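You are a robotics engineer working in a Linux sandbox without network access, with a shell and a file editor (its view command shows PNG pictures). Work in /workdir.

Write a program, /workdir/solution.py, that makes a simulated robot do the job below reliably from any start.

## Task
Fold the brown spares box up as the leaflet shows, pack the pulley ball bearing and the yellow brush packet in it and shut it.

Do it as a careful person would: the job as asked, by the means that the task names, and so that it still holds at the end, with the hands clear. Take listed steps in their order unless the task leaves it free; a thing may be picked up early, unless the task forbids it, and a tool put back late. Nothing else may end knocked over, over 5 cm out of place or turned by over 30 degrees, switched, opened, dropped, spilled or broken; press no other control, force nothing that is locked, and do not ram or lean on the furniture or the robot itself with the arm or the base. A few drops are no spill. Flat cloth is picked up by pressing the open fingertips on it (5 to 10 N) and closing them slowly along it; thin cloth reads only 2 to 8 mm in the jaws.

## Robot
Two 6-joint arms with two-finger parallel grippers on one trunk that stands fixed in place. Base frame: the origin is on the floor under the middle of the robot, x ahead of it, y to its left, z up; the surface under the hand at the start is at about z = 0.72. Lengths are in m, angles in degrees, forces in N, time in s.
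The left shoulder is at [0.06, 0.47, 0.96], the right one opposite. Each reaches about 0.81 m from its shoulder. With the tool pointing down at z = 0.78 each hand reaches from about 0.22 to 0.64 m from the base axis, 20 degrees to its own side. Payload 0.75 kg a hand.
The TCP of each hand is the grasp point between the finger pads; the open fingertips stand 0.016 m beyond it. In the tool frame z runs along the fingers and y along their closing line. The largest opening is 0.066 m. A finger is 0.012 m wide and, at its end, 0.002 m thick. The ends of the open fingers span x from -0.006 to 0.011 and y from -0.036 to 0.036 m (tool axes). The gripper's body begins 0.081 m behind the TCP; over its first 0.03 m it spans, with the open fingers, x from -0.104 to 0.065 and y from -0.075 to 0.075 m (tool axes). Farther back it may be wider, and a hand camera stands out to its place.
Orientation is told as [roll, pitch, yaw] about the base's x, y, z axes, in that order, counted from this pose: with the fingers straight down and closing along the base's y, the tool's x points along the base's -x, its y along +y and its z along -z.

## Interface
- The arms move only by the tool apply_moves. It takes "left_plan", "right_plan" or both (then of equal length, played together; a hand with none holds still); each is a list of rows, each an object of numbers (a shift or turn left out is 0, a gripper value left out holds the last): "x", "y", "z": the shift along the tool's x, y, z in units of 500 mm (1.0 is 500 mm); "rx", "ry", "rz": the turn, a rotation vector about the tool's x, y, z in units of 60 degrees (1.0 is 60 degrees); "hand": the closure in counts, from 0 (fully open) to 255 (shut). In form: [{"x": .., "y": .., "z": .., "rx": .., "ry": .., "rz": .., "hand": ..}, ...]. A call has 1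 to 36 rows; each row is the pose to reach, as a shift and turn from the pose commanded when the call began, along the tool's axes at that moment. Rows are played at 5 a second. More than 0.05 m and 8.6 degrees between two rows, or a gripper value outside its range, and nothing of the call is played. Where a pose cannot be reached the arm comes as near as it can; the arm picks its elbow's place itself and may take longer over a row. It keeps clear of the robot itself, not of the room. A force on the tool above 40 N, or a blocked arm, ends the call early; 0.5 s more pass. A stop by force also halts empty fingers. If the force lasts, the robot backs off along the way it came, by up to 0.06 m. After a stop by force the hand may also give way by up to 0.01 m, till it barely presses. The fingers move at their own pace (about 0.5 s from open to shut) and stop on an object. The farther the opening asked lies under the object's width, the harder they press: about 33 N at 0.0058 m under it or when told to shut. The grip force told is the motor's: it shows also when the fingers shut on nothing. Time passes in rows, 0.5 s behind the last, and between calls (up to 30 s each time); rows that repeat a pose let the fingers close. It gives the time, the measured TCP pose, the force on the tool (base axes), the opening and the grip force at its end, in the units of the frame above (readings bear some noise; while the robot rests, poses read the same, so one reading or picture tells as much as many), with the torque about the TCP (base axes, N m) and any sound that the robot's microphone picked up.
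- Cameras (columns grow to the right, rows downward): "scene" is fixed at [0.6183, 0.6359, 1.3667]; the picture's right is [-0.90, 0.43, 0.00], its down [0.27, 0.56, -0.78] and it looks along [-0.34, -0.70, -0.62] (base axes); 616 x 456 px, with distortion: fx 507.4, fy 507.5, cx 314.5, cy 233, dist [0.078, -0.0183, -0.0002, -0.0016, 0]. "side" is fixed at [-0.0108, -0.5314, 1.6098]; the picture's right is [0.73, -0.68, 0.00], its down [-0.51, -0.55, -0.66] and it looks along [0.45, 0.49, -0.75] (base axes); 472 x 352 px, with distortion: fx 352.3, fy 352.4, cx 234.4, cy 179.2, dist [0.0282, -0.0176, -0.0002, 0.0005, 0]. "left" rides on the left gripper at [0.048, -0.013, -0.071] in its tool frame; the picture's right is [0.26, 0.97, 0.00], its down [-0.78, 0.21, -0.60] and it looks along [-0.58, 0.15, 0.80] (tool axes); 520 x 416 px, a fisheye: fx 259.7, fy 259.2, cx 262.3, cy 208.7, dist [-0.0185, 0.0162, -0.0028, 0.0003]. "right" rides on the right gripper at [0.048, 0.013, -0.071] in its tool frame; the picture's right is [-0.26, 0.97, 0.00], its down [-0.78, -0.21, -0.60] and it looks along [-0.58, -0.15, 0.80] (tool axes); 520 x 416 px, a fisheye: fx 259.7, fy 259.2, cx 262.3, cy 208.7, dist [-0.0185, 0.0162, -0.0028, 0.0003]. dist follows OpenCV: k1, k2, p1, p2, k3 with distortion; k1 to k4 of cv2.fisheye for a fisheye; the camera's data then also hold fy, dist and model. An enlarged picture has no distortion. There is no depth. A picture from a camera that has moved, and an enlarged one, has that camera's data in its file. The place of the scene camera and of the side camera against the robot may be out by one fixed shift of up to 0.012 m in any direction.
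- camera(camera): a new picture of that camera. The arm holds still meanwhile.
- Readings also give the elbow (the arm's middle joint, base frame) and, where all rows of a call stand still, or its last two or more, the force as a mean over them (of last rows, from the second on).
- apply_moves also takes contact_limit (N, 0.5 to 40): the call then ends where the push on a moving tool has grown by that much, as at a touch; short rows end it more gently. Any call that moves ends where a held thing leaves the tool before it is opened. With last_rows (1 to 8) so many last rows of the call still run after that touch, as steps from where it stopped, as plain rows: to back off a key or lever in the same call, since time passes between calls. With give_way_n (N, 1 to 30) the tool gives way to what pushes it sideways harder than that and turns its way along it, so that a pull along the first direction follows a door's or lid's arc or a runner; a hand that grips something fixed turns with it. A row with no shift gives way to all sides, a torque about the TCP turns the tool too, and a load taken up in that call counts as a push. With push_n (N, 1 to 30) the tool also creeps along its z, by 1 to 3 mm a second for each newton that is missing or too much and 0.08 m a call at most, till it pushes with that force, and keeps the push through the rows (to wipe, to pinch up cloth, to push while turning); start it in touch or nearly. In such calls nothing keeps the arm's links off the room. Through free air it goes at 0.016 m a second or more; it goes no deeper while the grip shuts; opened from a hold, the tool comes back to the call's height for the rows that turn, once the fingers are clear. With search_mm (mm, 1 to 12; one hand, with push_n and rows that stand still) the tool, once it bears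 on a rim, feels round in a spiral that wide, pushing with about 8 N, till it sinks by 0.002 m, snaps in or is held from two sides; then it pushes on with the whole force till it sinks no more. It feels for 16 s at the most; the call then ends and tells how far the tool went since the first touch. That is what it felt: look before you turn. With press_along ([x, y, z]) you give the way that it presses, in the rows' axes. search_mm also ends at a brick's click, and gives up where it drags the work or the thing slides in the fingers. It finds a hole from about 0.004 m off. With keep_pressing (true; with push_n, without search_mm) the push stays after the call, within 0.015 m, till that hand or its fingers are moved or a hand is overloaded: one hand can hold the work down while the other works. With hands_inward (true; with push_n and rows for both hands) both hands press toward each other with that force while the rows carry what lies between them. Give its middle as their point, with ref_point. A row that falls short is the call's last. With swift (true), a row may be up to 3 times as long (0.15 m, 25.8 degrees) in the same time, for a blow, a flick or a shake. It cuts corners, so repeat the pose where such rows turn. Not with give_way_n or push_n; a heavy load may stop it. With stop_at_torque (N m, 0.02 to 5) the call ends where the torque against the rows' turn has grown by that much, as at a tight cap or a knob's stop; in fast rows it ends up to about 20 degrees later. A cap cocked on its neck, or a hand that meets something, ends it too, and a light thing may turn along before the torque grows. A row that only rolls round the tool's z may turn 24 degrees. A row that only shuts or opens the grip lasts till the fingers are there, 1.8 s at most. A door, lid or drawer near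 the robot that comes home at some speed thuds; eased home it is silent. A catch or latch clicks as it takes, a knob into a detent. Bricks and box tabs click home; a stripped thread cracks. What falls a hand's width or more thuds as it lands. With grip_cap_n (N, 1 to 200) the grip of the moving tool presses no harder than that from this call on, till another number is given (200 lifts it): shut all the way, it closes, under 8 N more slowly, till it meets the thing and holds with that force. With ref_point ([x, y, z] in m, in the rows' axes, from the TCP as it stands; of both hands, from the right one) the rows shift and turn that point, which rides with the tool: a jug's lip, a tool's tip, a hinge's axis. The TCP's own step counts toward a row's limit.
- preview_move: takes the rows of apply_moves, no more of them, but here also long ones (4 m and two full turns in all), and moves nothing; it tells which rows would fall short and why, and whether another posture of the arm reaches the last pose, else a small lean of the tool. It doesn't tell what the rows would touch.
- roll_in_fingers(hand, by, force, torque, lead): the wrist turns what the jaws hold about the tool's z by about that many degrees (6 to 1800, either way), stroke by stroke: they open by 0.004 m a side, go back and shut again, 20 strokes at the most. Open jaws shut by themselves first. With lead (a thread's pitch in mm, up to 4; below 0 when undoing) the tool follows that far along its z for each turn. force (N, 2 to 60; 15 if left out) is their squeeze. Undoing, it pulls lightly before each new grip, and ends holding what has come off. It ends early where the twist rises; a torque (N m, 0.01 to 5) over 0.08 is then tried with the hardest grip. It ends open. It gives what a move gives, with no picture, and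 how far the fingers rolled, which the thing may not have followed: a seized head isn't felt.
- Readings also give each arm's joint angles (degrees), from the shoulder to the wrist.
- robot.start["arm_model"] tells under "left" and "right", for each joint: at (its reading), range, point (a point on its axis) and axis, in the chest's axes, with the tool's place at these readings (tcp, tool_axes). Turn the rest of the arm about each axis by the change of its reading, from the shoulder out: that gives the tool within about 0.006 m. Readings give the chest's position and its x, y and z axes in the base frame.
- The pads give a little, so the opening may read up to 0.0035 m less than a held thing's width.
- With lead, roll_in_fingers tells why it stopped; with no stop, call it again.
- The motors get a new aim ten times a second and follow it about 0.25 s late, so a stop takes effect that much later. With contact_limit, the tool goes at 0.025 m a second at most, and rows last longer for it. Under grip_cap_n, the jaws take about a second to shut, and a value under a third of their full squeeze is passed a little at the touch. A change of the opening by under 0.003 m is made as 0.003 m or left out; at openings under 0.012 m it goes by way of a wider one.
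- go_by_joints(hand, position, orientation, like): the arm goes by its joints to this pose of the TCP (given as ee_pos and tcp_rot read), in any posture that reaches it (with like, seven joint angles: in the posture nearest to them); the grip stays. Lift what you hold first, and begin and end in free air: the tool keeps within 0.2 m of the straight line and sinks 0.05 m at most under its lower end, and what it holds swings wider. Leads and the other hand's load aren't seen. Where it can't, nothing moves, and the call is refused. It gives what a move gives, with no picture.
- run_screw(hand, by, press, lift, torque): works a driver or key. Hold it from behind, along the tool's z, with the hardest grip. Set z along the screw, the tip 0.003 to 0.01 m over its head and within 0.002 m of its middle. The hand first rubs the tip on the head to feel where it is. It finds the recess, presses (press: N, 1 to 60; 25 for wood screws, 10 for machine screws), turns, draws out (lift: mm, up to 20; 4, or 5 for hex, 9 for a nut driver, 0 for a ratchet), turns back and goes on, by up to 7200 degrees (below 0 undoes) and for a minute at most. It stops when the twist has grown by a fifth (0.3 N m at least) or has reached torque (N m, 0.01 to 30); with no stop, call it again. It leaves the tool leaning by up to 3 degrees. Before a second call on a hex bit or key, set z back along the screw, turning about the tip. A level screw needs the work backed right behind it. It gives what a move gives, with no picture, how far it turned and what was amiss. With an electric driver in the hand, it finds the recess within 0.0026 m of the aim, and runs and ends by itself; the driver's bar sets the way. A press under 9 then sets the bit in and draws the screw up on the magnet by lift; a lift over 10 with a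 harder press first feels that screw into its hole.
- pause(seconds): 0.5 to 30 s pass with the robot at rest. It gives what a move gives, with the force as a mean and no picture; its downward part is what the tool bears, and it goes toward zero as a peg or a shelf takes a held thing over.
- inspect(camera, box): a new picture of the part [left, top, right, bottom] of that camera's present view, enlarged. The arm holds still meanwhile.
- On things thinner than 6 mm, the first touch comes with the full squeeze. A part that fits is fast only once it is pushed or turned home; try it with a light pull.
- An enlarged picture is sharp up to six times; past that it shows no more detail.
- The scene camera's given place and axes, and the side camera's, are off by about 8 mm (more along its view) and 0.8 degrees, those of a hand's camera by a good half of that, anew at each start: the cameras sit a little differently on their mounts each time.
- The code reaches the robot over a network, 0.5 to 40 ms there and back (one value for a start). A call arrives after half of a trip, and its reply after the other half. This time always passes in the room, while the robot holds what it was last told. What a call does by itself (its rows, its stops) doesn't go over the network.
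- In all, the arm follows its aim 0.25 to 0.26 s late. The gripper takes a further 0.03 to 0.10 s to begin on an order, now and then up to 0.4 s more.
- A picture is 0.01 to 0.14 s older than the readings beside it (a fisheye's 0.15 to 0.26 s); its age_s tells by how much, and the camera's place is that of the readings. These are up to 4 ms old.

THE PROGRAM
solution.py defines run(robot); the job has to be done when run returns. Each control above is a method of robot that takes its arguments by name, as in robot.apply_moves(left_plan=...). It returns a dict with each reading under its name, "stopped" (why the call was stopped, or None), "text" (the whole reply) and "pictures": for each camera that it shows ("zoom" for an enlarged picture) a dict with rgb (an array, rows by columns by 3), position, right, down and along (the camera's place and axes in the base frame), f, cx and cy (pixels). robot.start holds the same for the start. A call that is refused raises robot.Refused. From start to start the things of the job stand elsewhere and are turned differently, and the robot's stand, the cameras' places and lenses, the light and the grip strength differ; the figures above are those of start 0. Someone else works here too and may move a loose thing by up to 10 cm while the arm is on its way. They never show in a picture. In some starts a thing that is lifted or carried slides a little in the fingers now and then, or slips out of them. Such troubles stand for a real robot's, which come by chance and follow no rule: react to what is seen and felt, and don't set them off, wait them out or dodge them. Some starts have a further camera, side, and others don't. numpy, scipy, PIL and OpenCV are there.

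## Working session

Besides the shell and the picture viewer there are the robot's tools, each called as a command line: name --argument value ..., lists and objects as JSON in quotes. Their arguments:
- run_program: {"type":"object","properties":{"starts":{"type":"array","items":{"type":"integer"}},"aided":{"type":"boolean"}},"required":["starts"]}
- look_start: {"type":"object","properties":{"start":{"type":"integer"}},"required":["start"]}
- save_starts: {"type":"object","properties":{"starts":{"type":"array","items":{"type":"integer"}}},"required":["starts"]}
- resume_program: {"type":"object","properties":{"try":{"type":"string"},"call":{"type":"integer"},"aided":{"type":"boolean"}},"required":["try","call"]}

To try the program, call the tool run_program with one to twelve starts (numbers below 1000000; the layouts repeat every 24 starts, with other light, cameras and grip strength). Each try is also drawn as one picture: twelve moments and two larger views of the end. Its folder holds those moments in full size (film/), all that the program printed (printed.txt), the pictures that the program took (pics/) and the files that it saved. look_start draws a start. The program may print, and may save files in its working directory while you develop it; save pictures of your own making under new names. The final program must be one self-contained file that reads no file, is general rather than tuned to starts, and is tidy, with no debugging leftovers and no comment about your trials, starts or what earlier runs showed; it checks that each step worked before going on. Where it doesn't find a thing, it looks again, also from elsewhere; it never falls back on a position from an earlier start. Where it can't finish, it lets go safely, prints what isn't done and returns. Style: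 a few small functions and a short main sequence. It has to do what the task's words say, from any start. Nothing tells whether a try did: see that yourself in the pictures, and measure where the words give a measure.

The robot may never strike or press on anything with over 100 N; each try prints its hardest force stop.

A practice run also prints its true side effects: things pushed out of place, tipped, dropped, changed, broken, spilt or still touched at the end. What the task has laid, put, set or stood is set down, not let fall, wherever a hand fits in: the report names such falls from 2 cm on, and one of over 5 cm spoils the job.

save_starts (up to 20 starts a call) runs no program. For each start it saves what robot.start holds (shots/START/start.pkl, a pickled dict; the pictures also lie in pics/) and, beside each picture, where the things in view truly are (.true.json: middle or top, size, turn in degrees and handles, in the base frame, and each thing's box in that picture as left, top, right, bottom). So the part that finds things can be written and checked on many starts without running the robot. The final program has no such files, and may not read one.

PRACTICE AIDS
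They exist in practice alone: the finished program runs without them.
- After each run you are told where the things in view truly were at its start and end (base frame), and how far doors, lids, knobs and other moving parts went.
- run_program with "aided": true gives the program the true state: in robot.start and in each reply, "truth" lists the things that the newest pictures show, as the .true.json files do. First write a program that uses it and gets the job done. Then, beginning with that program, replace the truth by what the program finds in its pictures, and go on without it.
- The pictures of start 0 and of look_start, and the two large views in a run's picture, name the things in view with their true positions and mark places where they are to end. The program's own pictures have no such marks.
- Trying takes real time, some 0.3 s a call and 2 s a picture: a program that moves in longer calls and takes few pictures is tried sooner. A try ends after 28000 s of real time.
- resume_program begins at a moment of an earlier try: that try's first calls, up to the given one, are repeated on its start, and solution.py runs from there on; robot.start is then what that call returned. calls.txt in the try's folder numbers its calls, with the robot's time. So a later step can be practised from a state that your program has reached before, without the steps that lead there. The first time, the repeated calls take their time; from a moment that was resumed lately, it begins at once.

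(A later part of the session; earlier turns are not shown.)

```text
truly, at the end (base frame, m): brown spares box middle [0.316, -0.015, 0.721], turned -12.0 degrees; pulley ball bearing middle [0.292, 0.013, 0.734], turned 41.0 degrees; brown spares box inside top [0.316, -0.013, 0.723], turned -12.0 degrees; brown spares box wall top middle [0.303, -0.072, 0.761], turned to 84.1 degrees (shut 90.0, open 0.0); brown spares box front wall middle [0.302, -0.075, 0.741], turned to 89.2 degrees (shut 90.0, open 0.0); brown spares box inner wall middle [0.304, -0.068, 0.742], turned to 94.7 degrees (shut 90.0, open 0.0); brown spares box lid flap middle [0.305, -0.064, 0.743], turned to 85.0 degrees (shut 90.0, open 0.0); brown spares box back wall middle [0.329, 0.046, 0.741], turned to 86.9 degrees (shut 90.0, open 0.0); brown spares box left back ear middle [0.27, 0.055, 0.741], turned to 89.4 degrees (shut 90.0, open 0.0); brown spares box left front ear middle [0.247, -0.06, 0.741], turned to 89.5 degrees (shut 90.0, open 0.0); brown spares box right side middle [0.395, -0.032, 0.741], turned to 90.3 degrees (shut 90.0, open 0.0); brown spares box right back ear middle [0.386, 0.03, 0.741], turned to 89.3 degrees (shut 90.0, open 0.0); brown spares box right lid wing middle [0.391, -0.026, 0.745], turned to 92.5 degrees (shut 90.0, open 0.0); brown spares box lid middle [0.317, -0.008, 0.759], turned to 94.3 degrees (shut 90.0, open 0.0); brown spares box left lid wing middle [0.243, 0.006, 0.745], turned to 97.9 degrees (shut 90.0, open 0.0); leaflet middle [0.75, -0.343, 0.853], turned -94.0 degrees
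truly, parts that move: brown spares box left back ear turns from 90 (shut) to 0 (open) degrees: 0 at the start, -27.9 to 149.5 on the way, 89.4 at the end; brown spares box left side turns from 90 (shut) to 0 (open) degrees: 0 at the start, -0.1 to 146.3 on the way, 89.2 at the end; brown spares box left lid wing turns from 90 (shut) to 0 (open) degrees: 0 at the start, 0 to 166.3 on the way, 97.9 at the end; brown spares box right side turns from 90 (shut) to 0 (open) degrees: 0 at the start, -0.1 to 146.9 on the way, 90.3 at the end; brown spares box right front ear turns from 90 (shut) to 0 (open) degrees: -0 at the start, -30.1 to 149.7 on the way, 89.5 at the end; brown spares box left front ear turns from 90 (shut) to 0 (open) degrees: -0 at the start, -27.9 to 149.9 on the way, 89.5 at the end; brown spares box right back ear turns from 90 (shut) to 0 (open) degrees: 0 at the start, -30 to 152.5 on the way, 89.3 at the end; brown spares box back wall turns from 90 (shut) to 0 (open) degrees: -0 at the start, -0.2 to 90.8 on the way, 86.9 at the end
The box is folded, packed and shut.

start 121: the program ran to its end; ended at 1297 s after 648 calls; force stops 0; side effects: none; picture: runs/082_start121/film.png
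truly, at the start (base frame, m): brown spares box middle [0.364, -0.024, 0.721], turned -83.0 degrees; pulley ball bearing middle [0.324, 0.164, 0.731], turned -160.0 degrees; brown spares box inside top [0.365, -0.024, 0.723], turned -83.0 degrees; yellow brush packet middle [0.423, -0.178, 0.731], turned 115.0 degrees; brown spares box left side middle [0.351, 0.077, 0.721], turned to 0.0 degrees (shut 90.0, open 0.0); brown spares box left back ear middle [0.431, 0.086, 0.721], turned to 0.0 degrees (shut 90.0, open 0.0); brown spares box left front ear middle [0.269, 0.066, 0.721], turned to -0.0 degrees (shut 90.0, open 0.0); brown spares box left lid wing middle [0.51, 0.087, 0.721], turned to 0.0 degrees (shut 90.0, open 0.0); brown spares box right side middle [0.376, -0.124, 0.721], turned to 0.0 degrees (shut 90.0, open 0.0); brown spares box back wall middle [0.444, -0.013, 0.721], turned to -0.0 degrees (shut 90.0, open 0.0); brown spares box right front ear middle [0.295, -0.134, 0.721], turned to -0.0 degrees (shut 90.0, open 0.0); brown spares box right back ear middle [0.456, -0.114, 0.721], turned to 0.0 degrees (shut 90.0, open 0.0); brown spares box lid middle [0.52, -0.004, 0.721], turned to -0.0 degrees (shut 90.0, open 0.0); brown spares box front wall middle [0.283, -0.034, 0.721], turned to -0.0 degrees (shut 90.0, open 0.0); brown spares box wall top middle [0.26, -0.037, 0.721], turned to -0.0 degrees (shut 90.0, open 0.0); brown spares box inner wall middle [0.238, -0.04, 0.721], turned to 0.0 degrees (shut 90.0, open 0.0)
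truly, at the end (base frame, m): brown spares box middle [0.309, -0.012, 0.721], turned -15.0 degrees; pulley ball bearing middle [0.28, 0.013, 0.734], turned -74.0 degrees; brown spares box inside top [0.309, -0.01, 0.723], turned -15.0 degrees; yellow brush packet middle [0.336, -0.024, 0.734], turned -158.0 degrees; brown spares box wall top middle [0.294, -0.068, 0.761], turned to 82.9 degrees (shut 90.0, open 0.0); brown spares box front wall middle [0.293, -0.072, 0.741], turned to 89.3 degrees (shut 90.0, open 0.0); brown spares box inner wall middle [0.295, -0.065, 0.742], turned to 96.0 degrees (shut 90.0, open 0.0); brown spares box lid flap middle [0.296, -0.06, 0.744], turned to 85.5 degrees (shut 90.0, open 0.0); brown spares box back wall middle [0.325, 0.049, 0.741], turned to 86.8 degrees (shut 90.0, open 0.0); brown spares box left back ear middle [0.267, 0.06, 0.741], turned to 89.2 degrees (shut 90.0, open 0.0); leaflet middle [0.699, -0.273, 0.853], turned -94.0 degrees; brown spares box right back ear middle [0.382, 0.029, 0.741], turned to 89.2 degrees (shut 90.0, open 0.0); brown spares box left front ear middle [0.238, -0.053, 0.741], turned to 89.5 degrees (shut 90.0, open 0.0); brown spares box right side middle [0.388, -0.033, 0.741], turned to 89.2 degrees (shut 90.0, open 0.0); brown spares box right lid wing middle [0.383, -0.027, 0.746], turned to 95.8 degrees (shut 90.0, open 0.0); brown spares box lid middle [0.311, -0.005, 0.76], turned to 93.8 degrees (shut 90.0, open 0.0)
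truly, parts that move: brown spares box left side turns from 90 (shut) to 0 (open) degrees: 0 at the start, -0.1 to 146.6 on the way, 89.3 at the end; brown spares box left back ear turns from 90 (shut) to 0 (open) degrees: 0 at the start, -28.3 to 150.1 on the way, 89.2 at the end; brown spares box left front ear turns from 90 (shut) to 0 (open) degrees: -0 at the start, -28.4 to 150.1 on the way, 89.5 at the end; brown spares box left lid wing turns from 90 (shut) to 0 (open) degrees: 0 at the start, 0 to 160.7 on the way, 94.4 at the end; brown spares box right side turns from 90 (shut) to 0 (open) degrees: 0 at the start, -0.1 to 148.8 on the way, 89.2 at the end; brown spares box back wall turns from 90 (shut) to 0 (open) degrees: -0 at the start, -0.2 to 90.7 on the way, 86.8 at the end; brown spares box right front ear turns from 90 (shut) to 0 (open) degrees: -0 at the start, -38.2 to 150.9 on the way, 89.5 at the end; brown spares box right back ear turns from 90 (shut) to 0 (open) degrees: 0 at the start, -38.2 to 150.2 on the way, 89.2 at the end
The box is folded, packed and shut.

start 122: the program ran to its end; ended at 1213 s after 606 calls; force stops 0; side effects: none; picture: runs/082_start122/film.png
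truly, at the start (base frame, m): brown spares box middle [0.382, 0.116, 0.721], turned -118.0 degrees; pulley ball bearing middle [0.453, 0.304, 0.731], turned 26.0 degrees; brown spares box inside top [0.384, 0.116, 0.723], turned -118.0 degrees; yellow brush packet middle [0.482, -0.14, 0.731], turned 180.0 degrees; brown spares box right back ear middle [0.406, -0.01, 0.721], turned to 0.0 degrees (shut 90.0, open 0.0); brown spares box left front ear middle [0.357, 0.244, 0.721], turned to -0.0 degrees (shut 90.0, open 0.0); brown spares box right side middle [0.335, 0.027, 0.721], turned to 0.0 degrees (shut 90.0, open 0.0); brown spares box left side middle [0.43, 0.206, 0.721], turned to 0.0 degrees (shut 90.0, open 0.0); brown spares box right lid wing middle [0.481, -0.039, 0.721], turned to 0.0 degrees (shut 90.0, open 0.0); brown spares box right front ear middle [0.262, 0.066, 0.721], turned to -0.0 degrees (shut 90.0, open 0.0); brown spares box back wall middle [0.454, 0.078, 0.721], turned to -0.0 degrees (shut 90.0, open 0.0); brown spares box front wall middle [0.31, 0.154, 0.721], turned to -0.0 degrees (shut 90.0, open 0.0); brown spares box wall top middle [0.29, 0.165, 0.721], turned to -0.0 degrees (shut 90.0, open 0.0); brown spares box inner wall middle [0.27, 0.176, 0.721], turned to 0.0 degrees (shut 90.0, open 0.0); brown spares box left back ear middle [0.501, 0.168, 0.721], turned to 0.0 degrees (shut 90.0, open 0.0); brown spares box lid middle [0.521, 0.043, 0.721], turned to -0.0 degrees (shut 90.0, open 0.0)
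truly, at the end (base frame, m): brown spares box middle [0.306, -0.013, 0.721], turned -14.0 degrees; pulley ball bearing middle [0.28, 0.016, 0.734], turned 114.0 degrees; brown spares box inside top [0.306, -0.011, 0.723], turned -14.0 degrees; yellow brush packet middle [0.338, -0.026, 0.734], turned -142.0 degrees; brown spares box right front ear middle [0.347, -0.084, 0.741], turned to 89.5 degrees (shut 90.0, open 0.0); brown spares box wall top middle [0.291, -0.07, 0.761], turned to 83.0 degrees (shut 90.0, open 0.0); brown spares box front wall middle [0.29, -0.073, 0.741], turned to 89.2 degrees (shut 90.0, open 0.0); brown spares box inner wall middle [0.292, -0.066, 0.742], turned to 95.9 degrees (shut 90.0, open 0.0); brown spares box lid flap middle [0.293, -0.062, 0.745], turned to 85.9 degrees (shut 90.0, open 0.0); brown spares box back wall middle [0.321, 0.048, 0.741], turned to 86.8 degrees (shut 90.0, open 0.0); brown spares box left back ear middle [0.263, 0.058, 0.741], turned to 89.4 degrees (shut 90.0, open 0.0); brown spares box right back ear middle [0.378, 0.029, 0.741], turned to 89.2 degrees (shut 90.0, open 0.0); brown spares box left front ear middle [0.235, -0.055, 0.741], turned to 89.5 degrees (shut 90.0, open 0.0); brown spares box right side middle [0.385, -0.033, 0.741], turned to 89.1 degrees (shut 90.0, open 0.0); brown spares box right lid wing middle [0.381, -0.027, 0.746], turned to 91.9 degrees (shut 90.0, open 0.0); leaflet middle [0.707, -0.31, 0.853], turned -92.0 degrees
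truly, parts that move: brown spares box right back ear turns from 90 (shut) to 0 (open) degrees: 0 at the start, -25.9 to 151.2 on the way, 89.2 at the end; brown spares box left front ear turns from 90 (shut) to 0 (open) degrees: -0 at the start, -29.3 to 148.9 on the way, 89.5 at the end; brown spares box right side turns from 90 (shut) to 0 (open) degrees: 0 at the start, -0.1 to 145.2 on the way, 89.1 at the end; brown spares box left side turns from 90 (shut) to 0 (open) degrees: 0 at the start, -0.1 to 146.8 on the way, 89 at the end; brown spares box right lid wing turns from 90 (shut) to 0 (open) degrees: 0 at the start, 0 to 156.3 on the way, 91.9 at the end; brown spares box right front ear turns from 90 (shut) to 0 (open) degrees: -0 at the start, -26 to 150.9 on the way, 89.5 at the end; brown spares box back wall turns from 90 (shut) to 0 (open) degrees: -0 at the start, -0.2 to 90.8 on the way, 86.8 at the end; brown spares box front wall turns from 90 (shut) to 0 (open) degrees: -0 at the start, -0.2 to 90.7 on the way, 89.2 at the end
The box is folded, packed and shut.

start 123: the program ran to its end; ended at 1283 s after 643 calls; force stops 0; side effects: none; picture: runs/082_start123/film.png
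truly, at the start (base frame, m): brown spares box middle [0.324, -0.033, 0.721], turned -92.0 degrees; pulley ball bearing middle [0.393, 0.183, 0.731], turned 169.0 degrees; brown spares box inside top [0.325, -0.033, 0.723], turned -92.0 degrees; yellow brush packet middle [0.416, -0.233, 0.731], turned -55.0 degrees; brown spares box left back ear middle [0.407, 0.065, 0.721], turned to 0.0 degrees (shut 90.0, open 0.0); brown spares box left side middle [0.327, 0.068, 0.721], turned to 0.0 degrees (shut 90.0, open 0.0); brown spares box left lid wing middle [0.486, 0.053, 0.721], turned to 0.0 degrees (shut 90.0, open 0.0); brown spares box back wall middle [0.405, -0.035, 0.721], turned to -0.0 degrees (shut 90.0, open 0.0); brown spares box lid middle [0.481, -0.038, 0.721], turned to -0.0 degrees (shut 90.0, open 0.0); brown spares box left front ear middle [0.244, 0.071, 0.721], turned to -0.0 degrees (shut 90.0, open 0.0); brown spares box lid flap middle [0.552, -0.04, 0.721], turned to 0.0 degrees (shut 90.0, open 0.0); brown spares box front wall middle [0.242, -0.03, 0.721], turned to -0.0 degrees (shut 90.0, open 0.0); brown spares box right back ear middle [0.401, -0.136, 0.721], turned to 0.0 degrees (shut 90.0, open 0.0); brown spares box right side middle [0.32, -0.134, 0.721], turned to 0.0 degrees (shut 90.0, open 0.0); brown spares box wall top middle [0.219, -0.03, 0.721], turned to -0.0 degrees (shut 90.0, open 0.0); brown spares box right lid wing middle [0.48, -0.129, 0.721], turned to 0.0 degrees (shut 90.0, open 0.0)
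truly, at the end (base frame, m): brown spares box middle [0.306, -0.002, 0.721], turned -16.0 degrees; pulley ball bearing middle [0.286, 0.024, 0.734], turned -104.0 degrees; brown spares box inside top [0.307, -0.001, 0.723], turned -16.0 degrees; yellow brush packet middle [0.339, -0.017, 0.734], turned 36.0 degrees; leaflet middle [0.635, -0.406, 0.853], turned -93.0 degrees; brown spares box right front ear middle [0.346, -0.074, 0.741], turned to 89.5 degrees (shut 90.0, open 0.0); brown spares box wall top middle [0.29, -0.059, 0.761], turned to 83.3 degrees (shut 90.0, open 0.0); brown spares box front wall middle [0.29, -0.062, 0.741], turned to 89.2 degrees (shut 90.0, open 0.0); brown spares box back wall middle [0.323, 0.058, 0.741], turned to 86.9 degrees (shut 90.0, open 0.0); brown spares box left back ear middle [0.265, 0.07, 0.741], turned to 89.4 degrees (shut 90.0, open 0.0); brown spares box inner wall middle [0.291, -0.055, 0.742], turned to 95.5 degrees (shut 90.0, open 0.0); brown spares box lid flap middle [0.293, -0.051, 0.742], turned to 84.6 degrees (shut 90.0, open 0.0); brown spares box right back ear middle [0.379, 0.038, 0.741], turned to 89.3 degrees (shut 90.0, open 0.0); brown spares box right side middle [0.385, -0.024, 0.741], turned to 90.1 degrees (shut 90.0, open 0.0); brown spares box right lid wing middle [0.381, -0.018, 0.745], turned to 94.7 degrees (shut 90.0, open 0.0); brown spares box left front ear middle [0.235, -0.043, 0.741], turned to 89.5 degrees (shut 90.0, open 0.0)
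truly, parts that move: brown spares box left back ear turns from 90 (shut) to 0 (open) degrees: 0 at the start, -30.1 to 150.3 on the way, 89.4 at the end; brown spares box left side turns from 90 (shut) to 0 (open) degrees: 0 at the start, 0 to 146.9 on the way, 89.4 at the end; brown spares box left lid wing turns from 90 (shut) to 0 (open) degrees: 0 at the start, 0 to 162.3 on the way, 95.6 at the end; brown spares box back wall turns from 90 (shut) to 0 (open) degrees: -0 at the start, -0.2 to 90.9 on the way, 86.9 at the end; brown spares box lid turns from 90 (shut) to 0 (open) degrees: -0 at the start, -0.2 to 94.8 on the way, 94.8 at the end; brown spares box left front ear turns from 90 (shut) to 0 (open) degrees: -0 at the start, -30.1 to 149.8 on the way, 89.5 at the end; brown spares box lid flap turns from 90 (shut) to 0 (open) degrees: 0 at the start, 0 to 116.5 on the way, 84.6 at the end; brown spares box front wall turns from 90 (shut) to 0 (open) degrees: -0 at the start, -0.2 to 91.5 on the way, 89.2 at the end
The box is folded, packed and shut.

start 124: the program ran to its end; ended at 1211 s after 609 calls; force stops 0; side effects: none; picture: runs/082_start124/film.png
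truly, at the start (base frame, m): brown spares box middle [0.358, 0.149, 0.721], turned -62.0 degrees; pulley ball bearing middle [0.574, 0.334, 0.731], turned 160.0 degrees; brown spares box inside top [0.36, 0.15, 0.723], turned -62.0 degrees; yellow brush packet middle [0.333, -0.031, 0.731], turned 5.0 degrees; brown spares box right front ear middle [0.332, 0.022, 0.721], turned to -0.0 degrees (shut 90.0, open 0.0); brown spares box right side middle [0.405, 0.06, 0.721], turned to 0.0 degrees (shut 90.0, open 0.0); brown spares box front wall middle [0.286, 0.112, 0.721], turned to -0.0 degrees (shut 90.0, open 0.0); brown spares box wall top middle [0.266, 0.101, 0.721], turned to -0.0 degrees (shut 90.0, open 0.0); brown spares box inner wall middle [0.246, 0.091, 0.721], turned to -0.0 degrees (shut 90.0, open 0.0); brown spares box right back ear middle [0.476, 0.098, 0.721], turned to 0.0 degrees (shut 90.0, open 0.0); brown spares box left lid wing middle [0.457, 0.304, 0.721], turned to 0.0 degrees (shut 90.0, open 0.0); brown spares box left back ear middle [0.383, 0.276, 0.721], turned to 0.0 degrees (shut 90.0, open 0.0); brown spares box back wall middle [0.43, 0.187, 0.721], turned to -0.0 degrees (shut 90.0, open 0.0); brown spares box left side middle [0.311, 0.239, 0.721], turned to 0.0 degrees (shut 90.0, open 0.0); brown spares box left front ear middle [0.238, 0.201, 0.721], turned to -0.0 degrees (shut 90.0, open 0.0); brown spares box right lid wing middle [0.542, 0.143, 0.721], turned to 0.0 degrees (shut 90.0, open 0.0)
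truly, at the end (base frame, m): brown spares box middle [0.312, -0.015, 0.721], turned -13.0 degrees; pulley ball bearing middle [0.277, 0.008, 0.734], turned -111.0 degrees; brown spares box inside top [0.312, -0.013, 0.723], turned -13.0 degrees; yellow brush packet middle [0.339, -0.026, 0.734], turned 48.0 degrees; brown spares box right front ear middle [0.354, -0.085, 0.741], turned to 89.5 degrees (shut 90.0, open 0.0); brown spares box wall top middle [0.299, -0.072, 0.761], turned to 82.1 degrees (shut 90.0, open 0.0); brown spares box front wall middle [0.298, -0.075, 0.741], turned to 89.3 degrees (shut 90.0, open 0.0); brown spares box inner wall middle [0.299, -0.068, 0.742], turned to 96.7 degrees (shut 90.0, open 0.0); brown spares box lid flap middle [0.3, -0.064, 0.743], turned to 85.2 degrees (shut 90.0, open 0.0); brown spares box back wall middle [0.326, 0.046, 0.741], turned to 86.8 degrees (shut 90.0, open 0.0); brown spares box left back ear middle [0.267, 0.055, 0.741], turned to 89.4 degrees (shut 90.0, open 0.0); brown spares box left front ear middle [0.243, -0.059, 0.741], turned to 89.5 degrees (shut 90.0, open 0.0); brown spares box right side middle [0.391, -0.034, 0.741], turned to 89.7 degrees (shut 90.0, open 0.0); brown spares box right lid wing middle [0.387, -0.028, 0.745], turned to 91.7 degrees (shut 90.0, open 0.0); brown spares box lid middle [0.313, -0.008, 0.76], turned to 94.1 degrees (shut 90.0, open 0.0); brown spares box left lid wing middle [0.239, 0.007, 0.745], turned to 94.8 degrees (shut 90.0, open 0.0)
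truly, parts that move: brown spares box right front ear turns from 90 (shut) to 0 (open) degrees: -0 at the start, -37.3 to 150.3 on the way, 89.5 at the end; brown spares box right side turns from 90 (shut) to 0 (open) degrees: 0 at the start, -0.1 to 148.5 on the way, 89.7 at the end; brown spares box front wall turns from 90 (shut) to 0 (open) degrees: -0 at the start, -0.2 to 90.7 on the way, 89.3 at the end; brown spares box wall top turns from 90 (shut) to 0 (open) degrees: -0 at the start, -0 to 100.3 on the way, 82.1 at the end; brown spares box inner wall turns from 90 (shut) to 0 (open) degrees: -0 at the start, -0 to 117.5 on the way, 96.7 at the end; brown spares box right back ear turns from 90 (shut) to 0 (open) degrees: 0 at the start, -37.2 to 151 on the way, 89.3 at the end; brown spares box left lid wing turns from 90 (shut) to 0 (open) degrees: 0 at the start, 0 to 161.7 on the way, 94.8 at the end; brown spares box left back ear turns from 90 (shut) to 0 (open) degrees: 0 at the start, -29.4 to 150.3 on the way, 89.4 at the end
Trouble: the packet is not in the hand
The box is folded, packed and shut.

start 125: the program ran to its end; ended at 1157 s after 570 calls; force stops 0; side effects: none; picture: runs/082_start125/film.png
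truly, at the start (base frame, m): brown spares box middle [0.298, -0.029, 0.721], turned -64.0 degrees; pulley ball bearing middle [0.338, 0.191, 0.731], turned -116.0 degrees; brown spares box inside top [0.299, -0.028, 0.723], turned -64.0 degrees; yellow brush packet middle [0.306, -0.195, 0.731], turned 153.0 degrees; brown spares box right side middle [0.342, -0.12, 0.721], turned to 0.0 degrees (shut 90.0, open 0.0); brown spares box right back ear middle [0.414, -0.085, 0.721], turned to 0.0 degrees (shut 90.0, open 0.0); brown spares box left back ear middle [0.327, 0.097, 0.721], turned to 0.0 degrees (shut 90.0, open 0.0); brown spares box right front ear middle [0.267, -0.156, 0.721], turned to -0.0 degrees (shut 90.0, open 0.0); brown spares box left lid wing middle [0.402, 0.122, 0.721], turned to 0.0 degrees (shut 90.0, open 0.0); brown spares box left side middle [0.254, 0.062, 0.721], turned to 0.0 degrees (shut 90.0, open 0.0); brown spares box back wall middle [0.371, 0.006, 0.721], turned to -0.0 degrees (shut 90.0, open 0.0); brown spares box lid middle [0.44, 0.039, 0.721], turned to -0.0 degrees (shut 90.0, open 0.0); brown spares box right lid wing middle [0.481, -0.042, 0.721], turned to 0.0 degrees (shut 90.0, open 0.0); brown spares box front wall middle [0.225, -0.064, 0.721], turned to -0.0 degrees (shut 90.0, open 0.0); brown spares box lid flap middle [0.504, 0.07, 0.721], turned to 0.0 degrees (shut 90.0, open 0.0); brown spares box left front ear middle [0.18, 0.026, 0.721], turned to -0.0 degrees (shut 90.0, open 0.0)
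truly, at the end (base frame, m): brown spares box middle [0.311, -0.005, 0.721], turned -14.0 degrees; pulley ball bearing middle [0.288, 0.022, 0.734], turned -28.0 degrees; brown spares box inside top [0.311, -0.003, 0.723], turned -14.0 degrees; yellow brush packet middle [0.34, -0.016, 0.734], turned -117.0 degrees; leaflet middle [0.637, -0.403, 0.853], turned -79.0 degrees; brown spares box right front ear middle [0.352, -0.075, 0.741], turned to 89.5 degrees (shut 90.0, open 0.0); brown spares box wall top middle [0.296, -0.061, 0.761], turned to 82.6 degrees (shut 90.0, open 0.0); brown spares box front wall middle [0.295, -0.064, 0.741], turned to 89.3 degrees (shut 90.0, open 0.0); brown spares box inner wall middle [0.297, -0.058, 0.742], turned to 96.3 degrees (shut 90.0, open 0.0); brown spares box lid flap middle [0.298, -0.053, 0.745], turned to 85.7 degrees (shut 90.0, open 0.0); brown spares box back wall middle [0.326, 0.056, 0.741], turned to 86.8 degrees (shut 90.0, open 0.0); brown spares box left back ear middle [0.267, 0.067, 0.741], turned to 89.4 degrees (shut 90.0, open 0.0); brown spares box right back ear middle [0.382, 0.038, 0.741], turned to 89.3 degrees (shut 90.0, open 0.0); brown spares box right side middle [0.39, -0.025, 0.741], turned to 89.9 degrees (shut 90.0, open 0.0); brown spares box left front ear middle [0.24, -0.047, 0.741], turned to 89.5 degrees (shut 90.0, open 0.0); brown spares box right lid wing middle [0.386, -0.019, 0.746], turned to 90.8 degrees (shut 90.0, open 0.0)
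truly, parts that move: brown spares box right side turns from 90 (shut) to 0 (open) degrees: 0 at the start, -0.1 to 147.4 on the way, 89.9 at the end; brown spares box right back ear turns from 90 (shut) to 0 (open) degrees: 0 at the start, -32 to 151 on the way, 89.3 at the end; brown spares box left back ear turns from 90 (shut) to 0 (open) degrees: 0 at the start, -27.9 to 149.7 on the way, 89.4 at the end; brown spares box right front ear turns from 90 (shut) to 0 (open) degrees: -0 at the start, -32.1 to 150.8 on the way, 89.5 at the end; brown spares box left lid wing turns from 90 (shut) to 0 (open) degrees: 0 at the start, 0 to 161.1 on the way, 94.5 at the end; brown spares box left side turns from 90 (shut) to 0 (open) degrees: 0 at the start, -0.1 to 146.4 on the way, 89 at the end; brown spares box back wall turns from 90 (shut) to 0 (open) degrees: -0 at the start, -0.2 to 90.8 on the way, 86.8 at the end; brown spares box lid turns from 90 (shut) to 0 (open) degrees: -0 at the start, -0.1 to 93.6 on the way, 93.6 at the end
The box is folded, packed and shut.

start 126: the program ran to its end; ended at 1194 s after 593 calls; force stops 0; side effects: none; picture: runs/082_start126/film.png
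truly, at the start (base frame, m): brown spares box middle [0.332, -0.018, 0.721], turned -81.0 degrees; pulley ball bearing middle [0.489, 0.179, 0.731], turned 162.0 degrees; brown spares box inside top [0.334, -0.018, 0.723], turned -81.0 degrees; yellow brush packet middle [0.452, -0.19, 0.731], turned -163.0 degrees; brown spares box left side middle [0.316, 0.081, 0.721], turned to 0.0 degrees (shut 90.0, open 0.0); brown spares box left back ear middle [0.395, 0.094, 0.721], turned to 0.0 degrees (shut 90.0, open 0.0); brown spares box left front ear middle [0.234, 0.068, 0.721], turned to -0.0 degrees (shut 90.0, open 0.0); brown spares box right side middle [0.349, -0.118, 0.721], turned to 0.0 degrees (shut 90.0, open 0.0); brown spares box left lid wing middle [0.475, 0.097, 0.721], turned to 0.0 degrees (shut 90.0, open 0.0); brown spares box right front ear middle [0.267, -0.131, 0.721], turned to -0.0 degrees (shut 90.0, open 0.0); brown spares box back wall middle [0.412, -0.005, 0.721], turned to -0.0 degrees (shut 90.0, open 0.0); brown spares box right back ear middle [0.428, -0.105, 0.721], turned to 0.0 degrees (shut 90.0, open 0.0); brown spares box front wall middle [0.252, -0.032, 0.721], turned to -0.0 degrees (shut 90.0, open 0.0); brown spares box wall top middle [0.229, -0.035, 0.721], turned to -0.0 degrees (shut 90.0, open 0.0); brown spares box lid middle [0.487, 0.007, 0.721], turned to -0.0 degrees (shut 90.0, open 0.0); brown spares box inner wall middle [0.207, -0.039, 0.721], turned to 0.0 degrees (shut 90.0, open 0.0)
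truly, at the end (base frame, m): brown spares box middle [0.312, -0.014, 0.721], turned -15.0 degrees; pulley ball bearing middle [0.278, 0.011, 0.734], turned -110.0 degrees; brown spares box inside top [0.313, -0.013, 0.723], turned -15.0 degrees; yellow brush packet middle [0.345, -0.023, 0.734], turned 33.0 degrees; brown spares box right front ear middle [0.352, -0.086, 0.741], turned to 89.5 degrees (shut 90.0, open 0.0); brown spares box wall top middle [0.297, -0.071, 0.761], turned to 84.4 degrees (shut 90.0, open 0.0); brown spares box front wall middle [0.296, -0.074, 0.741], turned to 89.2 degrees (shut 90.0, open 0.0); brown spares box inner wall middle [0.298, -0.067, 0.742], turned to 94.5 degrees (shut 90.0, open 0.0); brown spares box lid flap middle [0.299, -0.063, 0.743], turned to 84.9 degrees (shut 90.0, open 0.0); brown spares box back wall middle [0.329, 0.046, 0.741], turned to 86.8 degrees (shut 90.0, open 0.0); brown spares box left back ear middle [0.27, 0.058, 0.741], turned to 89.4 degrees (shut 90.0, open 0.0); brown spares box left front ear middle [0.241, -0.056, 0.741], turned to 89.5 degrees (shut 90.0, open 0.0); brown spares box right side middle [0.391, -0.036, 0.741], turned to 89.4 degrees (shut 90.0, open 0.0); brown spares box right back ear middle [0.385, 0.027, 0.741], turned to 89.2 degrees (shut 90.0, open 0.0); brown spares box right lid wing middle [0.387, -0.03, 0.745], turned to 92.4 degrees (shut 90.0, open 0.0); brown spares box lid middle [0.314, -0.007, 0.759], turned to 94.4 degrees (shut 90.0, open 0.0)
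truly, parts that move: brown spares box left side turns from 90 (shut) to 0 (open) degrees: 0 at the start, -0.1 to 144.8 on the way, 89.2 at the end; brown spares box left back ear turns from 90 (shut) to 0 (open) degrees: 0 at the start, -24.8 to 150.4 on the way, 89.4 at the end; brown spares box left front ear turns from 90 (shut) to 0 (open) degrees: -0 at the start, -24.9 to 149.3 on the way, 89.5 at the end; brown spares box right side turns from 90 (shut) to 0 (open) degrees: 0 at the start, -0.1 to 146.9 on the way, 89.4 at the end; brown spares box left lid wing turns from 90 (shut) to 0 (open) degrees: 0 at the start, 0 to 162.3 on the way, 95 at the end; brown spares box right front ear turns from 90 (shut) to 0 (open) degrees: -0 at the start, -30.1 to 150.2 on the way, 89.5 at the end; brown spares box back wall turns from 90 (shut) to 0 (open) degrees: -0 at the start, -0.2 to 90.8 on the way, 86.8 at the end; brown spares box right back ear turns from 90 (shut) to 0 (open) degrees: 0 at the start, -30.1 to 150.8 on the way, 89.2 at the end
The box is folded, packed and shut.

start 127: the program ran to its end; ended at 1202 s after 602 calls; force stops 0; side effects: none; picture: runs/082_start127/film.png
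truly, at the start (base frame, m): brown spares box middle [0.327, -0.017, 0.721], turned -129.0 degrees; pulley ball bearing middle [0.399, 0.208, 0.731], turned 121.0 degrees; brown spares box inside top [0.328, -0.018, 0.723], turned -129.0 degrees; yellow brush packet middle [0.277, -0.275, 0.731], turned 130.0 degrees; leaflet middle [0.59, -0.403, 0.853], turned -73.0 degrees; brown spares box left front ear middle [0.326, 0.113, 0.722], turned to 0.0 degrees (shut 90.0, open 0.0); brown spares box left side middle [0.391, 0.061, 0.721], turned to 0.0 degrees (shut 90.0, open 0.0); brown spares box front wall middle [0.264, 0.034, 0.722], turned to -0.0 degrees (shut 90.0, open 0.0); brown spares box right lid wing middle [0.394, -0.189, 0.721], turned to 0.0 degrees (shut 90.0, open 0.0); brown spares box wall top middle [0.246, 0.048, 0.722], turned to 0.0 degrees (shut 90.0, open 0.0); brown spares box inner wall middle [0.228, 0.062, 0.722], turned to 0.0 degrees (shut 90.0, open 0.0); brown spares box lid flap middle [0.505, -0.161, 0.721], turned to -0.0 degrees (shut 90.0, open 0.0); brown spares box left back ear middle [0.453, 0.011, 0.721], turned to 0.0 degrees (shut 90.0, open 0.0); brown spares box lid middle [0.45, -0.116, 0.721], turned to 0.0 degrees (shut 90.0, open 0.0); brown spares box right back ear middle [0.327, -0.146, 0.721], turned to 0.0 degrees (shut 90.0, open 0.0); brown spares box back wall middle [0.39, -0.068, 0.721], turned to -0.0 degrees (shut 90.0, open 0.0)
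truly, at the end (base frame, m): brown spares box middle [0.309, -0.008, 0.721], turned -14.0 degrees; pulley ball bearing middle [0.287, 0.017, 0.734], turned -152.0 degrees; brown spares box inside top [0.309, -0.007, 0.723], turned -14.0 degrees; yellow brush packet middle [0.339, -0.017, 0.734], turned -142.0 degrees; leaflet middle [0.59, -0.403, 0.853], turned -73.0 degrees; brown spares box wall top middle [0.294, -0.065, 0.761], turned to 83.3 degrees (shut 90.0, open 0.0); brown spares box front wall middle [0.294, -0.068, 0.741], turned to 89.2 degrees (shut 90.0, open 0.0); brown spares box lid flap middle [0.297, -0.057, 0.747], turned to 86.5 degrees (shut 90.0, open 0.0); brown spares box inner wall middle [0.295, -0.062, 0.742], turned to 95.6 degrees (shut 90.0, open 0.0); brown spares box back wall middle [0.324, 0.052, 0.741], turned to 86.7 degrees (shut 90.0, open 0.0); brown spares box left back ear middle [0.266, 0.063, 0.741], turned to 89.2 degrees (shut 90.0, open 0.0); brown spares box right side middle [0.388, -0.029, 0.741], turned to 89.3 degrees (shut 90.0, open 0.0); brown spares box right lid wing middle [0.384, -0.023, 0.747], turned to 93.4 degrees (shut 90.0, open 0.0); brown spares box right back ear middle [0.381, 0.034, 0.741], turned to 89.2 degrees (shut 90.0, open 0.0); brown spares box left front ear middle [0.239, -0.051, 0.741], turned to 89.5 degrees (shut 90.0, open 0.0); brown spares box lid middle [0.311, -0.002, 0.761], turned to 92.6 degrees (shut 90.0, open 0.0)
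truly, parts that move: brown spares box left front ear turns from 90 (shut) to 0 (open) degrees: 0 at the start, -33.7 to 149.9 on the way, 89.5 at the end; brown spares box left side turns from 90 (shut) to 0 (open) degrees: 0 at the start, 0 to 147.7 on the way, 89.1 at the end; brown spares box front wall turns from 90 (shut) to 0 (open) degrees: -0 at the start, -0.2 to 90.6 on the way, 89.2 at the end; brown spares box right lid wing turns from 90 (shut) to 0 (open) degrees: 0 at the start, 0 to 158.1 on the way, 93.4 at the end; brown spares box wall top turns from 90 (shut) to 0 (open) degrees: 0 at the start, 0 to 99 on the way, 83.3 at the end; brown spares box inner wall turns from 90 (shut) to 0 (open) degrees: 0 at the start, 0 to 109.8 on the way, 95.6 at the end; brown spares box lid flap turns from 90 (shut) to 0 (open) degrees: -0 at the start, -0 to 126 on the way, 86.5 at the end; brown spares box left back ear turns from 90 (shut) to 0 (open) degrees: 0 at the start, -33.6 to 149.7 on the way, 89.2 at the end
The box is folded, packed and shut.

start 128: the program ran to its end; ended at 1216 s after 606 calls; force stops 1, the hardest at 40 N; side effects: none; picture: runs/082_start128/film.png
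truly, at the start (base frame, m): brown spares box middle [0.334, -0.076, 0.721], turned -83.0 degrees; pulley ball bearing middle [0.406, 0.209, 0.731], turned -98.0 degrees; brown spares box inside top [0.336, -0.076, 0.723], turned -83.0 degrees; yellow brush packet middle [0.423, -0.239, 0.731], turned -47.0 degrees; brown spares box right side middle [0.346, -0.177, 0.721], turned to 0.0 degrees (shut 90.0, open 0.0); brown spares box right back ear middle [0.426, -0.167, 0.721], turned to 0.0 degrees (shut 90.0, open 0.0); brown spares box left side middle [0.322, 0.024, 0.721], turned to 0.0 degrees (shut 90.0, open 0.0); brown spares box left back ear middle [0.402, 0.033, 0.721], turned to 0.0 degrees (shut 90.0, open 0.0); brown spares box right front ear middle [0.264, -0.186, 0.721], turned to -0.0 degrees (shut 90.0, open 0.0); brown spares box right lid wing middle [0.503, -0.148, 0.721], turned to 0.0 degrees (shut 90.0, open 0.0); brown spares box left front ear middle [0.24, 0.014, 0.721], turned to -0.0 degrees (shut 90.0, open 0.0); brown spares box back wall middle [0.415, -0.067, 0.721], turned to -0.0 degrees (shut 90.0, open 0.0); brown spares box left lid wing middle [0.482, 0.033, 0.721], turned to 0.0 degrees (shut 90.0, open 0.0); leaflet middle [0.641, -0.42, 0.853], turned -94.0 degrees; brown spares box lid middle [0.49, -0.058, 0.721], turned to -0.0 degrees (shut 90.0, open 0.0); brown spares box front wall middle [0.253, -0.086, 0.721], turned to -0.0 degrees (shut 90.0, open 0.0)
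truly, at the end (base frame, m): brown spares box middle [0.308, -0.014, 0.721], turned -12.0 degrees; pulley ball bearing middle [0.286, 0.012, 0.734], turned -6.0 degrees; brown spares box inside top [0.308, -0.012, 0.723], turned -12.0 degrees; yellow brush packet middle [0.339, -0.021, 0.734], turned 43.0 degrees; leaflet middle [0.641, -0.42, 0.853], turned -94.0 degrees; brown spares box right front ear middle [0.351, -0.083, 0.741], turned to 89.5 degrees (shut 90.0, open 0.0); brown spares box wall top middle [0.295, -0.071, 0.761], turned to 83.6 degrees (shut 90.0, open 0.0); brown spares box front wall middle [0.294, -0.074, 0.741], turned to 89.2 degrees (shut 90.0, open 0.0); brown spares box inner wall middle [0.296, -0.067, 0.742], turned to 95.3 degrees (shut 90.0, open 0.0); brown spares box lid flap middle [0.297, -0.063, 0.746], turned to 86.1 degrees (shut 90.0, open 0.0); brown spares box back wall middle [0.321, 0.048, 0.741], turned to 86.7 degrees (shut 90.0, open 0.0); brown spares box left back ear middle [0.262, 0.056, 0.741], turned to 89.4 degrees (shut 90.0, open 0.0); brown spares box left front ear middle [0.239, -0.058, 0.741], turned to 89.5 degrees (shut 90.0, open 0.0); brown spares box right side middle [0.387, -0.031, 0.741], turned to 89.9 degrees (shut 90.0, open 0.0); brown spares box right lid wing middle [0.383, -0.026, 0.746], turned to 92.7 degrees (shut 90.0, open 0.0); brown spares box right back ear middle [0.378, 0.031, 0.741], turned to 89.3 degrees (shut 90.0, open 0.0)
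truly, parts that move: brown spares box right side turns from 90 (shut) to 0 (open) degrees: 0 at the start, -0.1 to 146.6 on the way, 89.9 at the end; brown spares box right back ear turns from 90 (shut) to 0 (open) degrees: 0 at the start, -28.7 to 150.6 on the way, 89.3 at the end; brown spares box left side turns from 90 (shut) to 0 (open) degrees: 0 at the start, 0 to 146.7 on the way, 88.9 at the end; brown spares box left back ear turns from 90 (shut) to 0 (open) degrees: 0 at the start, -29.2 to 150.1 on the way, 89.4 at the end; brown spares box right front ear turns from 90 (shut) to 0 (open) degrees: -0 at the start, -28.8 to 149.9 on the way, 89.5 at the end; brown spares box right lid wing turns from 90 (shut) to 0 (open) degrees: 0 at the start, 0 to 157.7 on the way, 92.7 at the end; brown spares box left front ear turns from 90 (shut) to 0 (open) degrees: -0 at the start, -29.2 to 150.3 on the way, 89.5 at the end; brown spares box back wall turns from 90 (shut) to 0 (open) degrees: -0 at the start, -0.2 to 90.7 on the way, 86.7 at the end
Trouble: stopped in row 10 (right hand): the force on the tool passed its limit at 40 N (the readings are from after the stop); the commanded pose is now the measured one
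The box is folded, packed and shut.

start 129: the program ran to its end; ended at 1207 s after 591 calls; force stops 0; side effects: none; picture: runs/082_start129/film.png
truly, at the start (base frame, m): brown spares box middle [0.33, 0.073, 0.721], turned -111.0 degrees; pulley ball bearing middle [0.401, 0.252, 0.731], turned -11.0 degrees; brown spares box inside top [0.332, 0.072, 0.723], turned -111.0 degrees; yellow brush packet middle [0.457, -0.264, 0.731], turned 28.0 degrees; brown spares box left side middle [0.366, 0.168, 0.721], turned to 0.0 degrees (shut 90.0, open 0.0); brown spares box left front ear middle [0.289, 0.196, 0.721], turned to -0.0 degrees (shut 90.0, open 0.0); brown spares box left back ear middle [0.441, 0.139, 0.721], turned to 0.0 degrees (shut 90.0, open 0.0); brown spares box front wall middle [0.254, 0.102, 0.721], turned to -0.0 degrees (shut 90.0, open 0.0); brown spares box wall top middle [0.233, 0.11, 0.721], turned to -0.0 degrees (shut 90.0, open 0.0); brown spares box right back ear middle [0.37, -0.05, 0.721], turned to 0.0 degrees (shut 90.0, open 0.0); brown spares box back wall middle [0.406, 0.044, 0.721], turned to -0.0 degrees (shut 90.0, open 0.0); brown spares box inner wall middle [0.212, 0.118, 0.721], turned to 0.0 degrees (shut 90.0, open 0.0); brown spares box right side middle [0.295, -0.022, 0.721], turned to 0.0 degrees (shut 90.0, open 0.0); brown spares box left lid wing middle [0.512, 0.102, 0.721], turned to 0.0 degrees (shut 90.0, open 0.0); brown spares box right lid wing middle [0.448, -0.069, 0.721], turned to 0.0 degrees (shut 90.0, open 0.0); brown spares box lid middle [0.478, 0.017, 0.721], turned to -0.0 degrees (shut 90.0, open 0.0)
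truly, at the end (base frame, m): brown spares box middle [0.31, -0.009, 0.721], turned -15.0 degrees; pulley ball bearing middle [0.289, 0.015, 0.734], turned 74.0 degrees; brown spares box inside top [0.31, -0.007, 0.723], turned -15.0 degrees; yellow brush packet middle [0.345, -0.019, 0.734], turned 108.0 degrees; brown spares box right front ear middle [0.35, -0.08, 0.741], turned to 89.5 degrees (shut 90.0, open 0.0); brown spares box wall top middle [0.295, -0.066, 0.761], turned to 82.7 degrees (shut 90.0, open 0.0); brown spares box front wall middle [0.294, -0.069, 0.741], turned to 89.3 degrees (shut 90.0, open 0.0); brown spares box inner wall middle [0.296, -0.062, 0.742], turned to 96.1 degrees (shut 90.0, open 0.0); brown spares box back wall middle [0.326, 0.052, 0.741], turned to 86.7 degrees (shut 90.0, open 0.0); brown spares box lid flap middle [0.297, -0.058, 0.746], turned to 86.3 degrees (shut 90.0, open 0.0); brown spares box left back ear middle [0.267, 0.063, 0.741], turned to 89.3 degrees (shut 90.0, open 0.0); brown spares box right back ear middle [0.382, 0.033, 0.741], turned to 89.2 degrees (shut 90.0, open 0.0); leaflet middle [0.688, -0.219, 0.853], turned -91.0 degrees; brown spares box right side middle [0.389, -0.03, 0.741], turned to 89.5 degrees (shut 90.0, open 0.0); brown spares box right lid wing middle [0.385, -0.024, 0.747], turned to 91.6 degrees (shut 90.0, open 0.0); brown spares box left front ear middle [0.239, -0.051, 0.741], turned to 89.5 degrees (shut 90.0, open 0.0)
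truly, parts that move: brown spares box left side turns from 90 (shut) to 0 (open) degrees: 0 at the start, -0.1 to 145.3 on the way, 88.9 at the end; brown spares box left front ear turns from 90 (shut) to 0 (open) degrees: -0 at the start, -26.3 to 151 on the way, 89.5 at the end; brown spares box left back ear turns from 90 (shut) to 0 (open) degrees: 0 at the start, -26.3 to 150.8 on the way, 89.3 at the end; brown spares box front wall turns from 90 (shut) to 0 (open) degrees: -0 at the start, -0.3 to 90.7 on the way, 89.3 at the end; brown spares box wall top turns from 90 (shut) to 0 (open) degrees: -0 at the start, -0 to 97.2 on the way, 82.7 at the end; brown spares box right back ear turns from 90 (shut) to 0 (open) degrees: 0 at the start, -27.3 to 150.3 on the way, 89.2 at the end; brown spares box back wall turns from 90 (shut) to 0 (open) degrees: -0 at the start, -0.2 to 90.8 on the way, 86.7 at the end; brown spares box inner wall turns from 90 (shut) to 0 (open) degrees: 0 at the start, 0 to 106.7 on the way, 96.1 at the end
The box is folded, packed and shut.
```

```bash
cd /workdir; cmp solution.py old/final_082.py && echo same; wc -l solution.py; ls runs | grep 082; ls runs/082_start120
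```

```text
same
1431 solution.py
082_start115
082_start120
082_start121
082_start122
082_start123
082_start124
082_start125
082_start126
082_start127
082_start128
082_start129
082_start139
calls.txt
film
film.png
pics
printed.txt
solution.py
```

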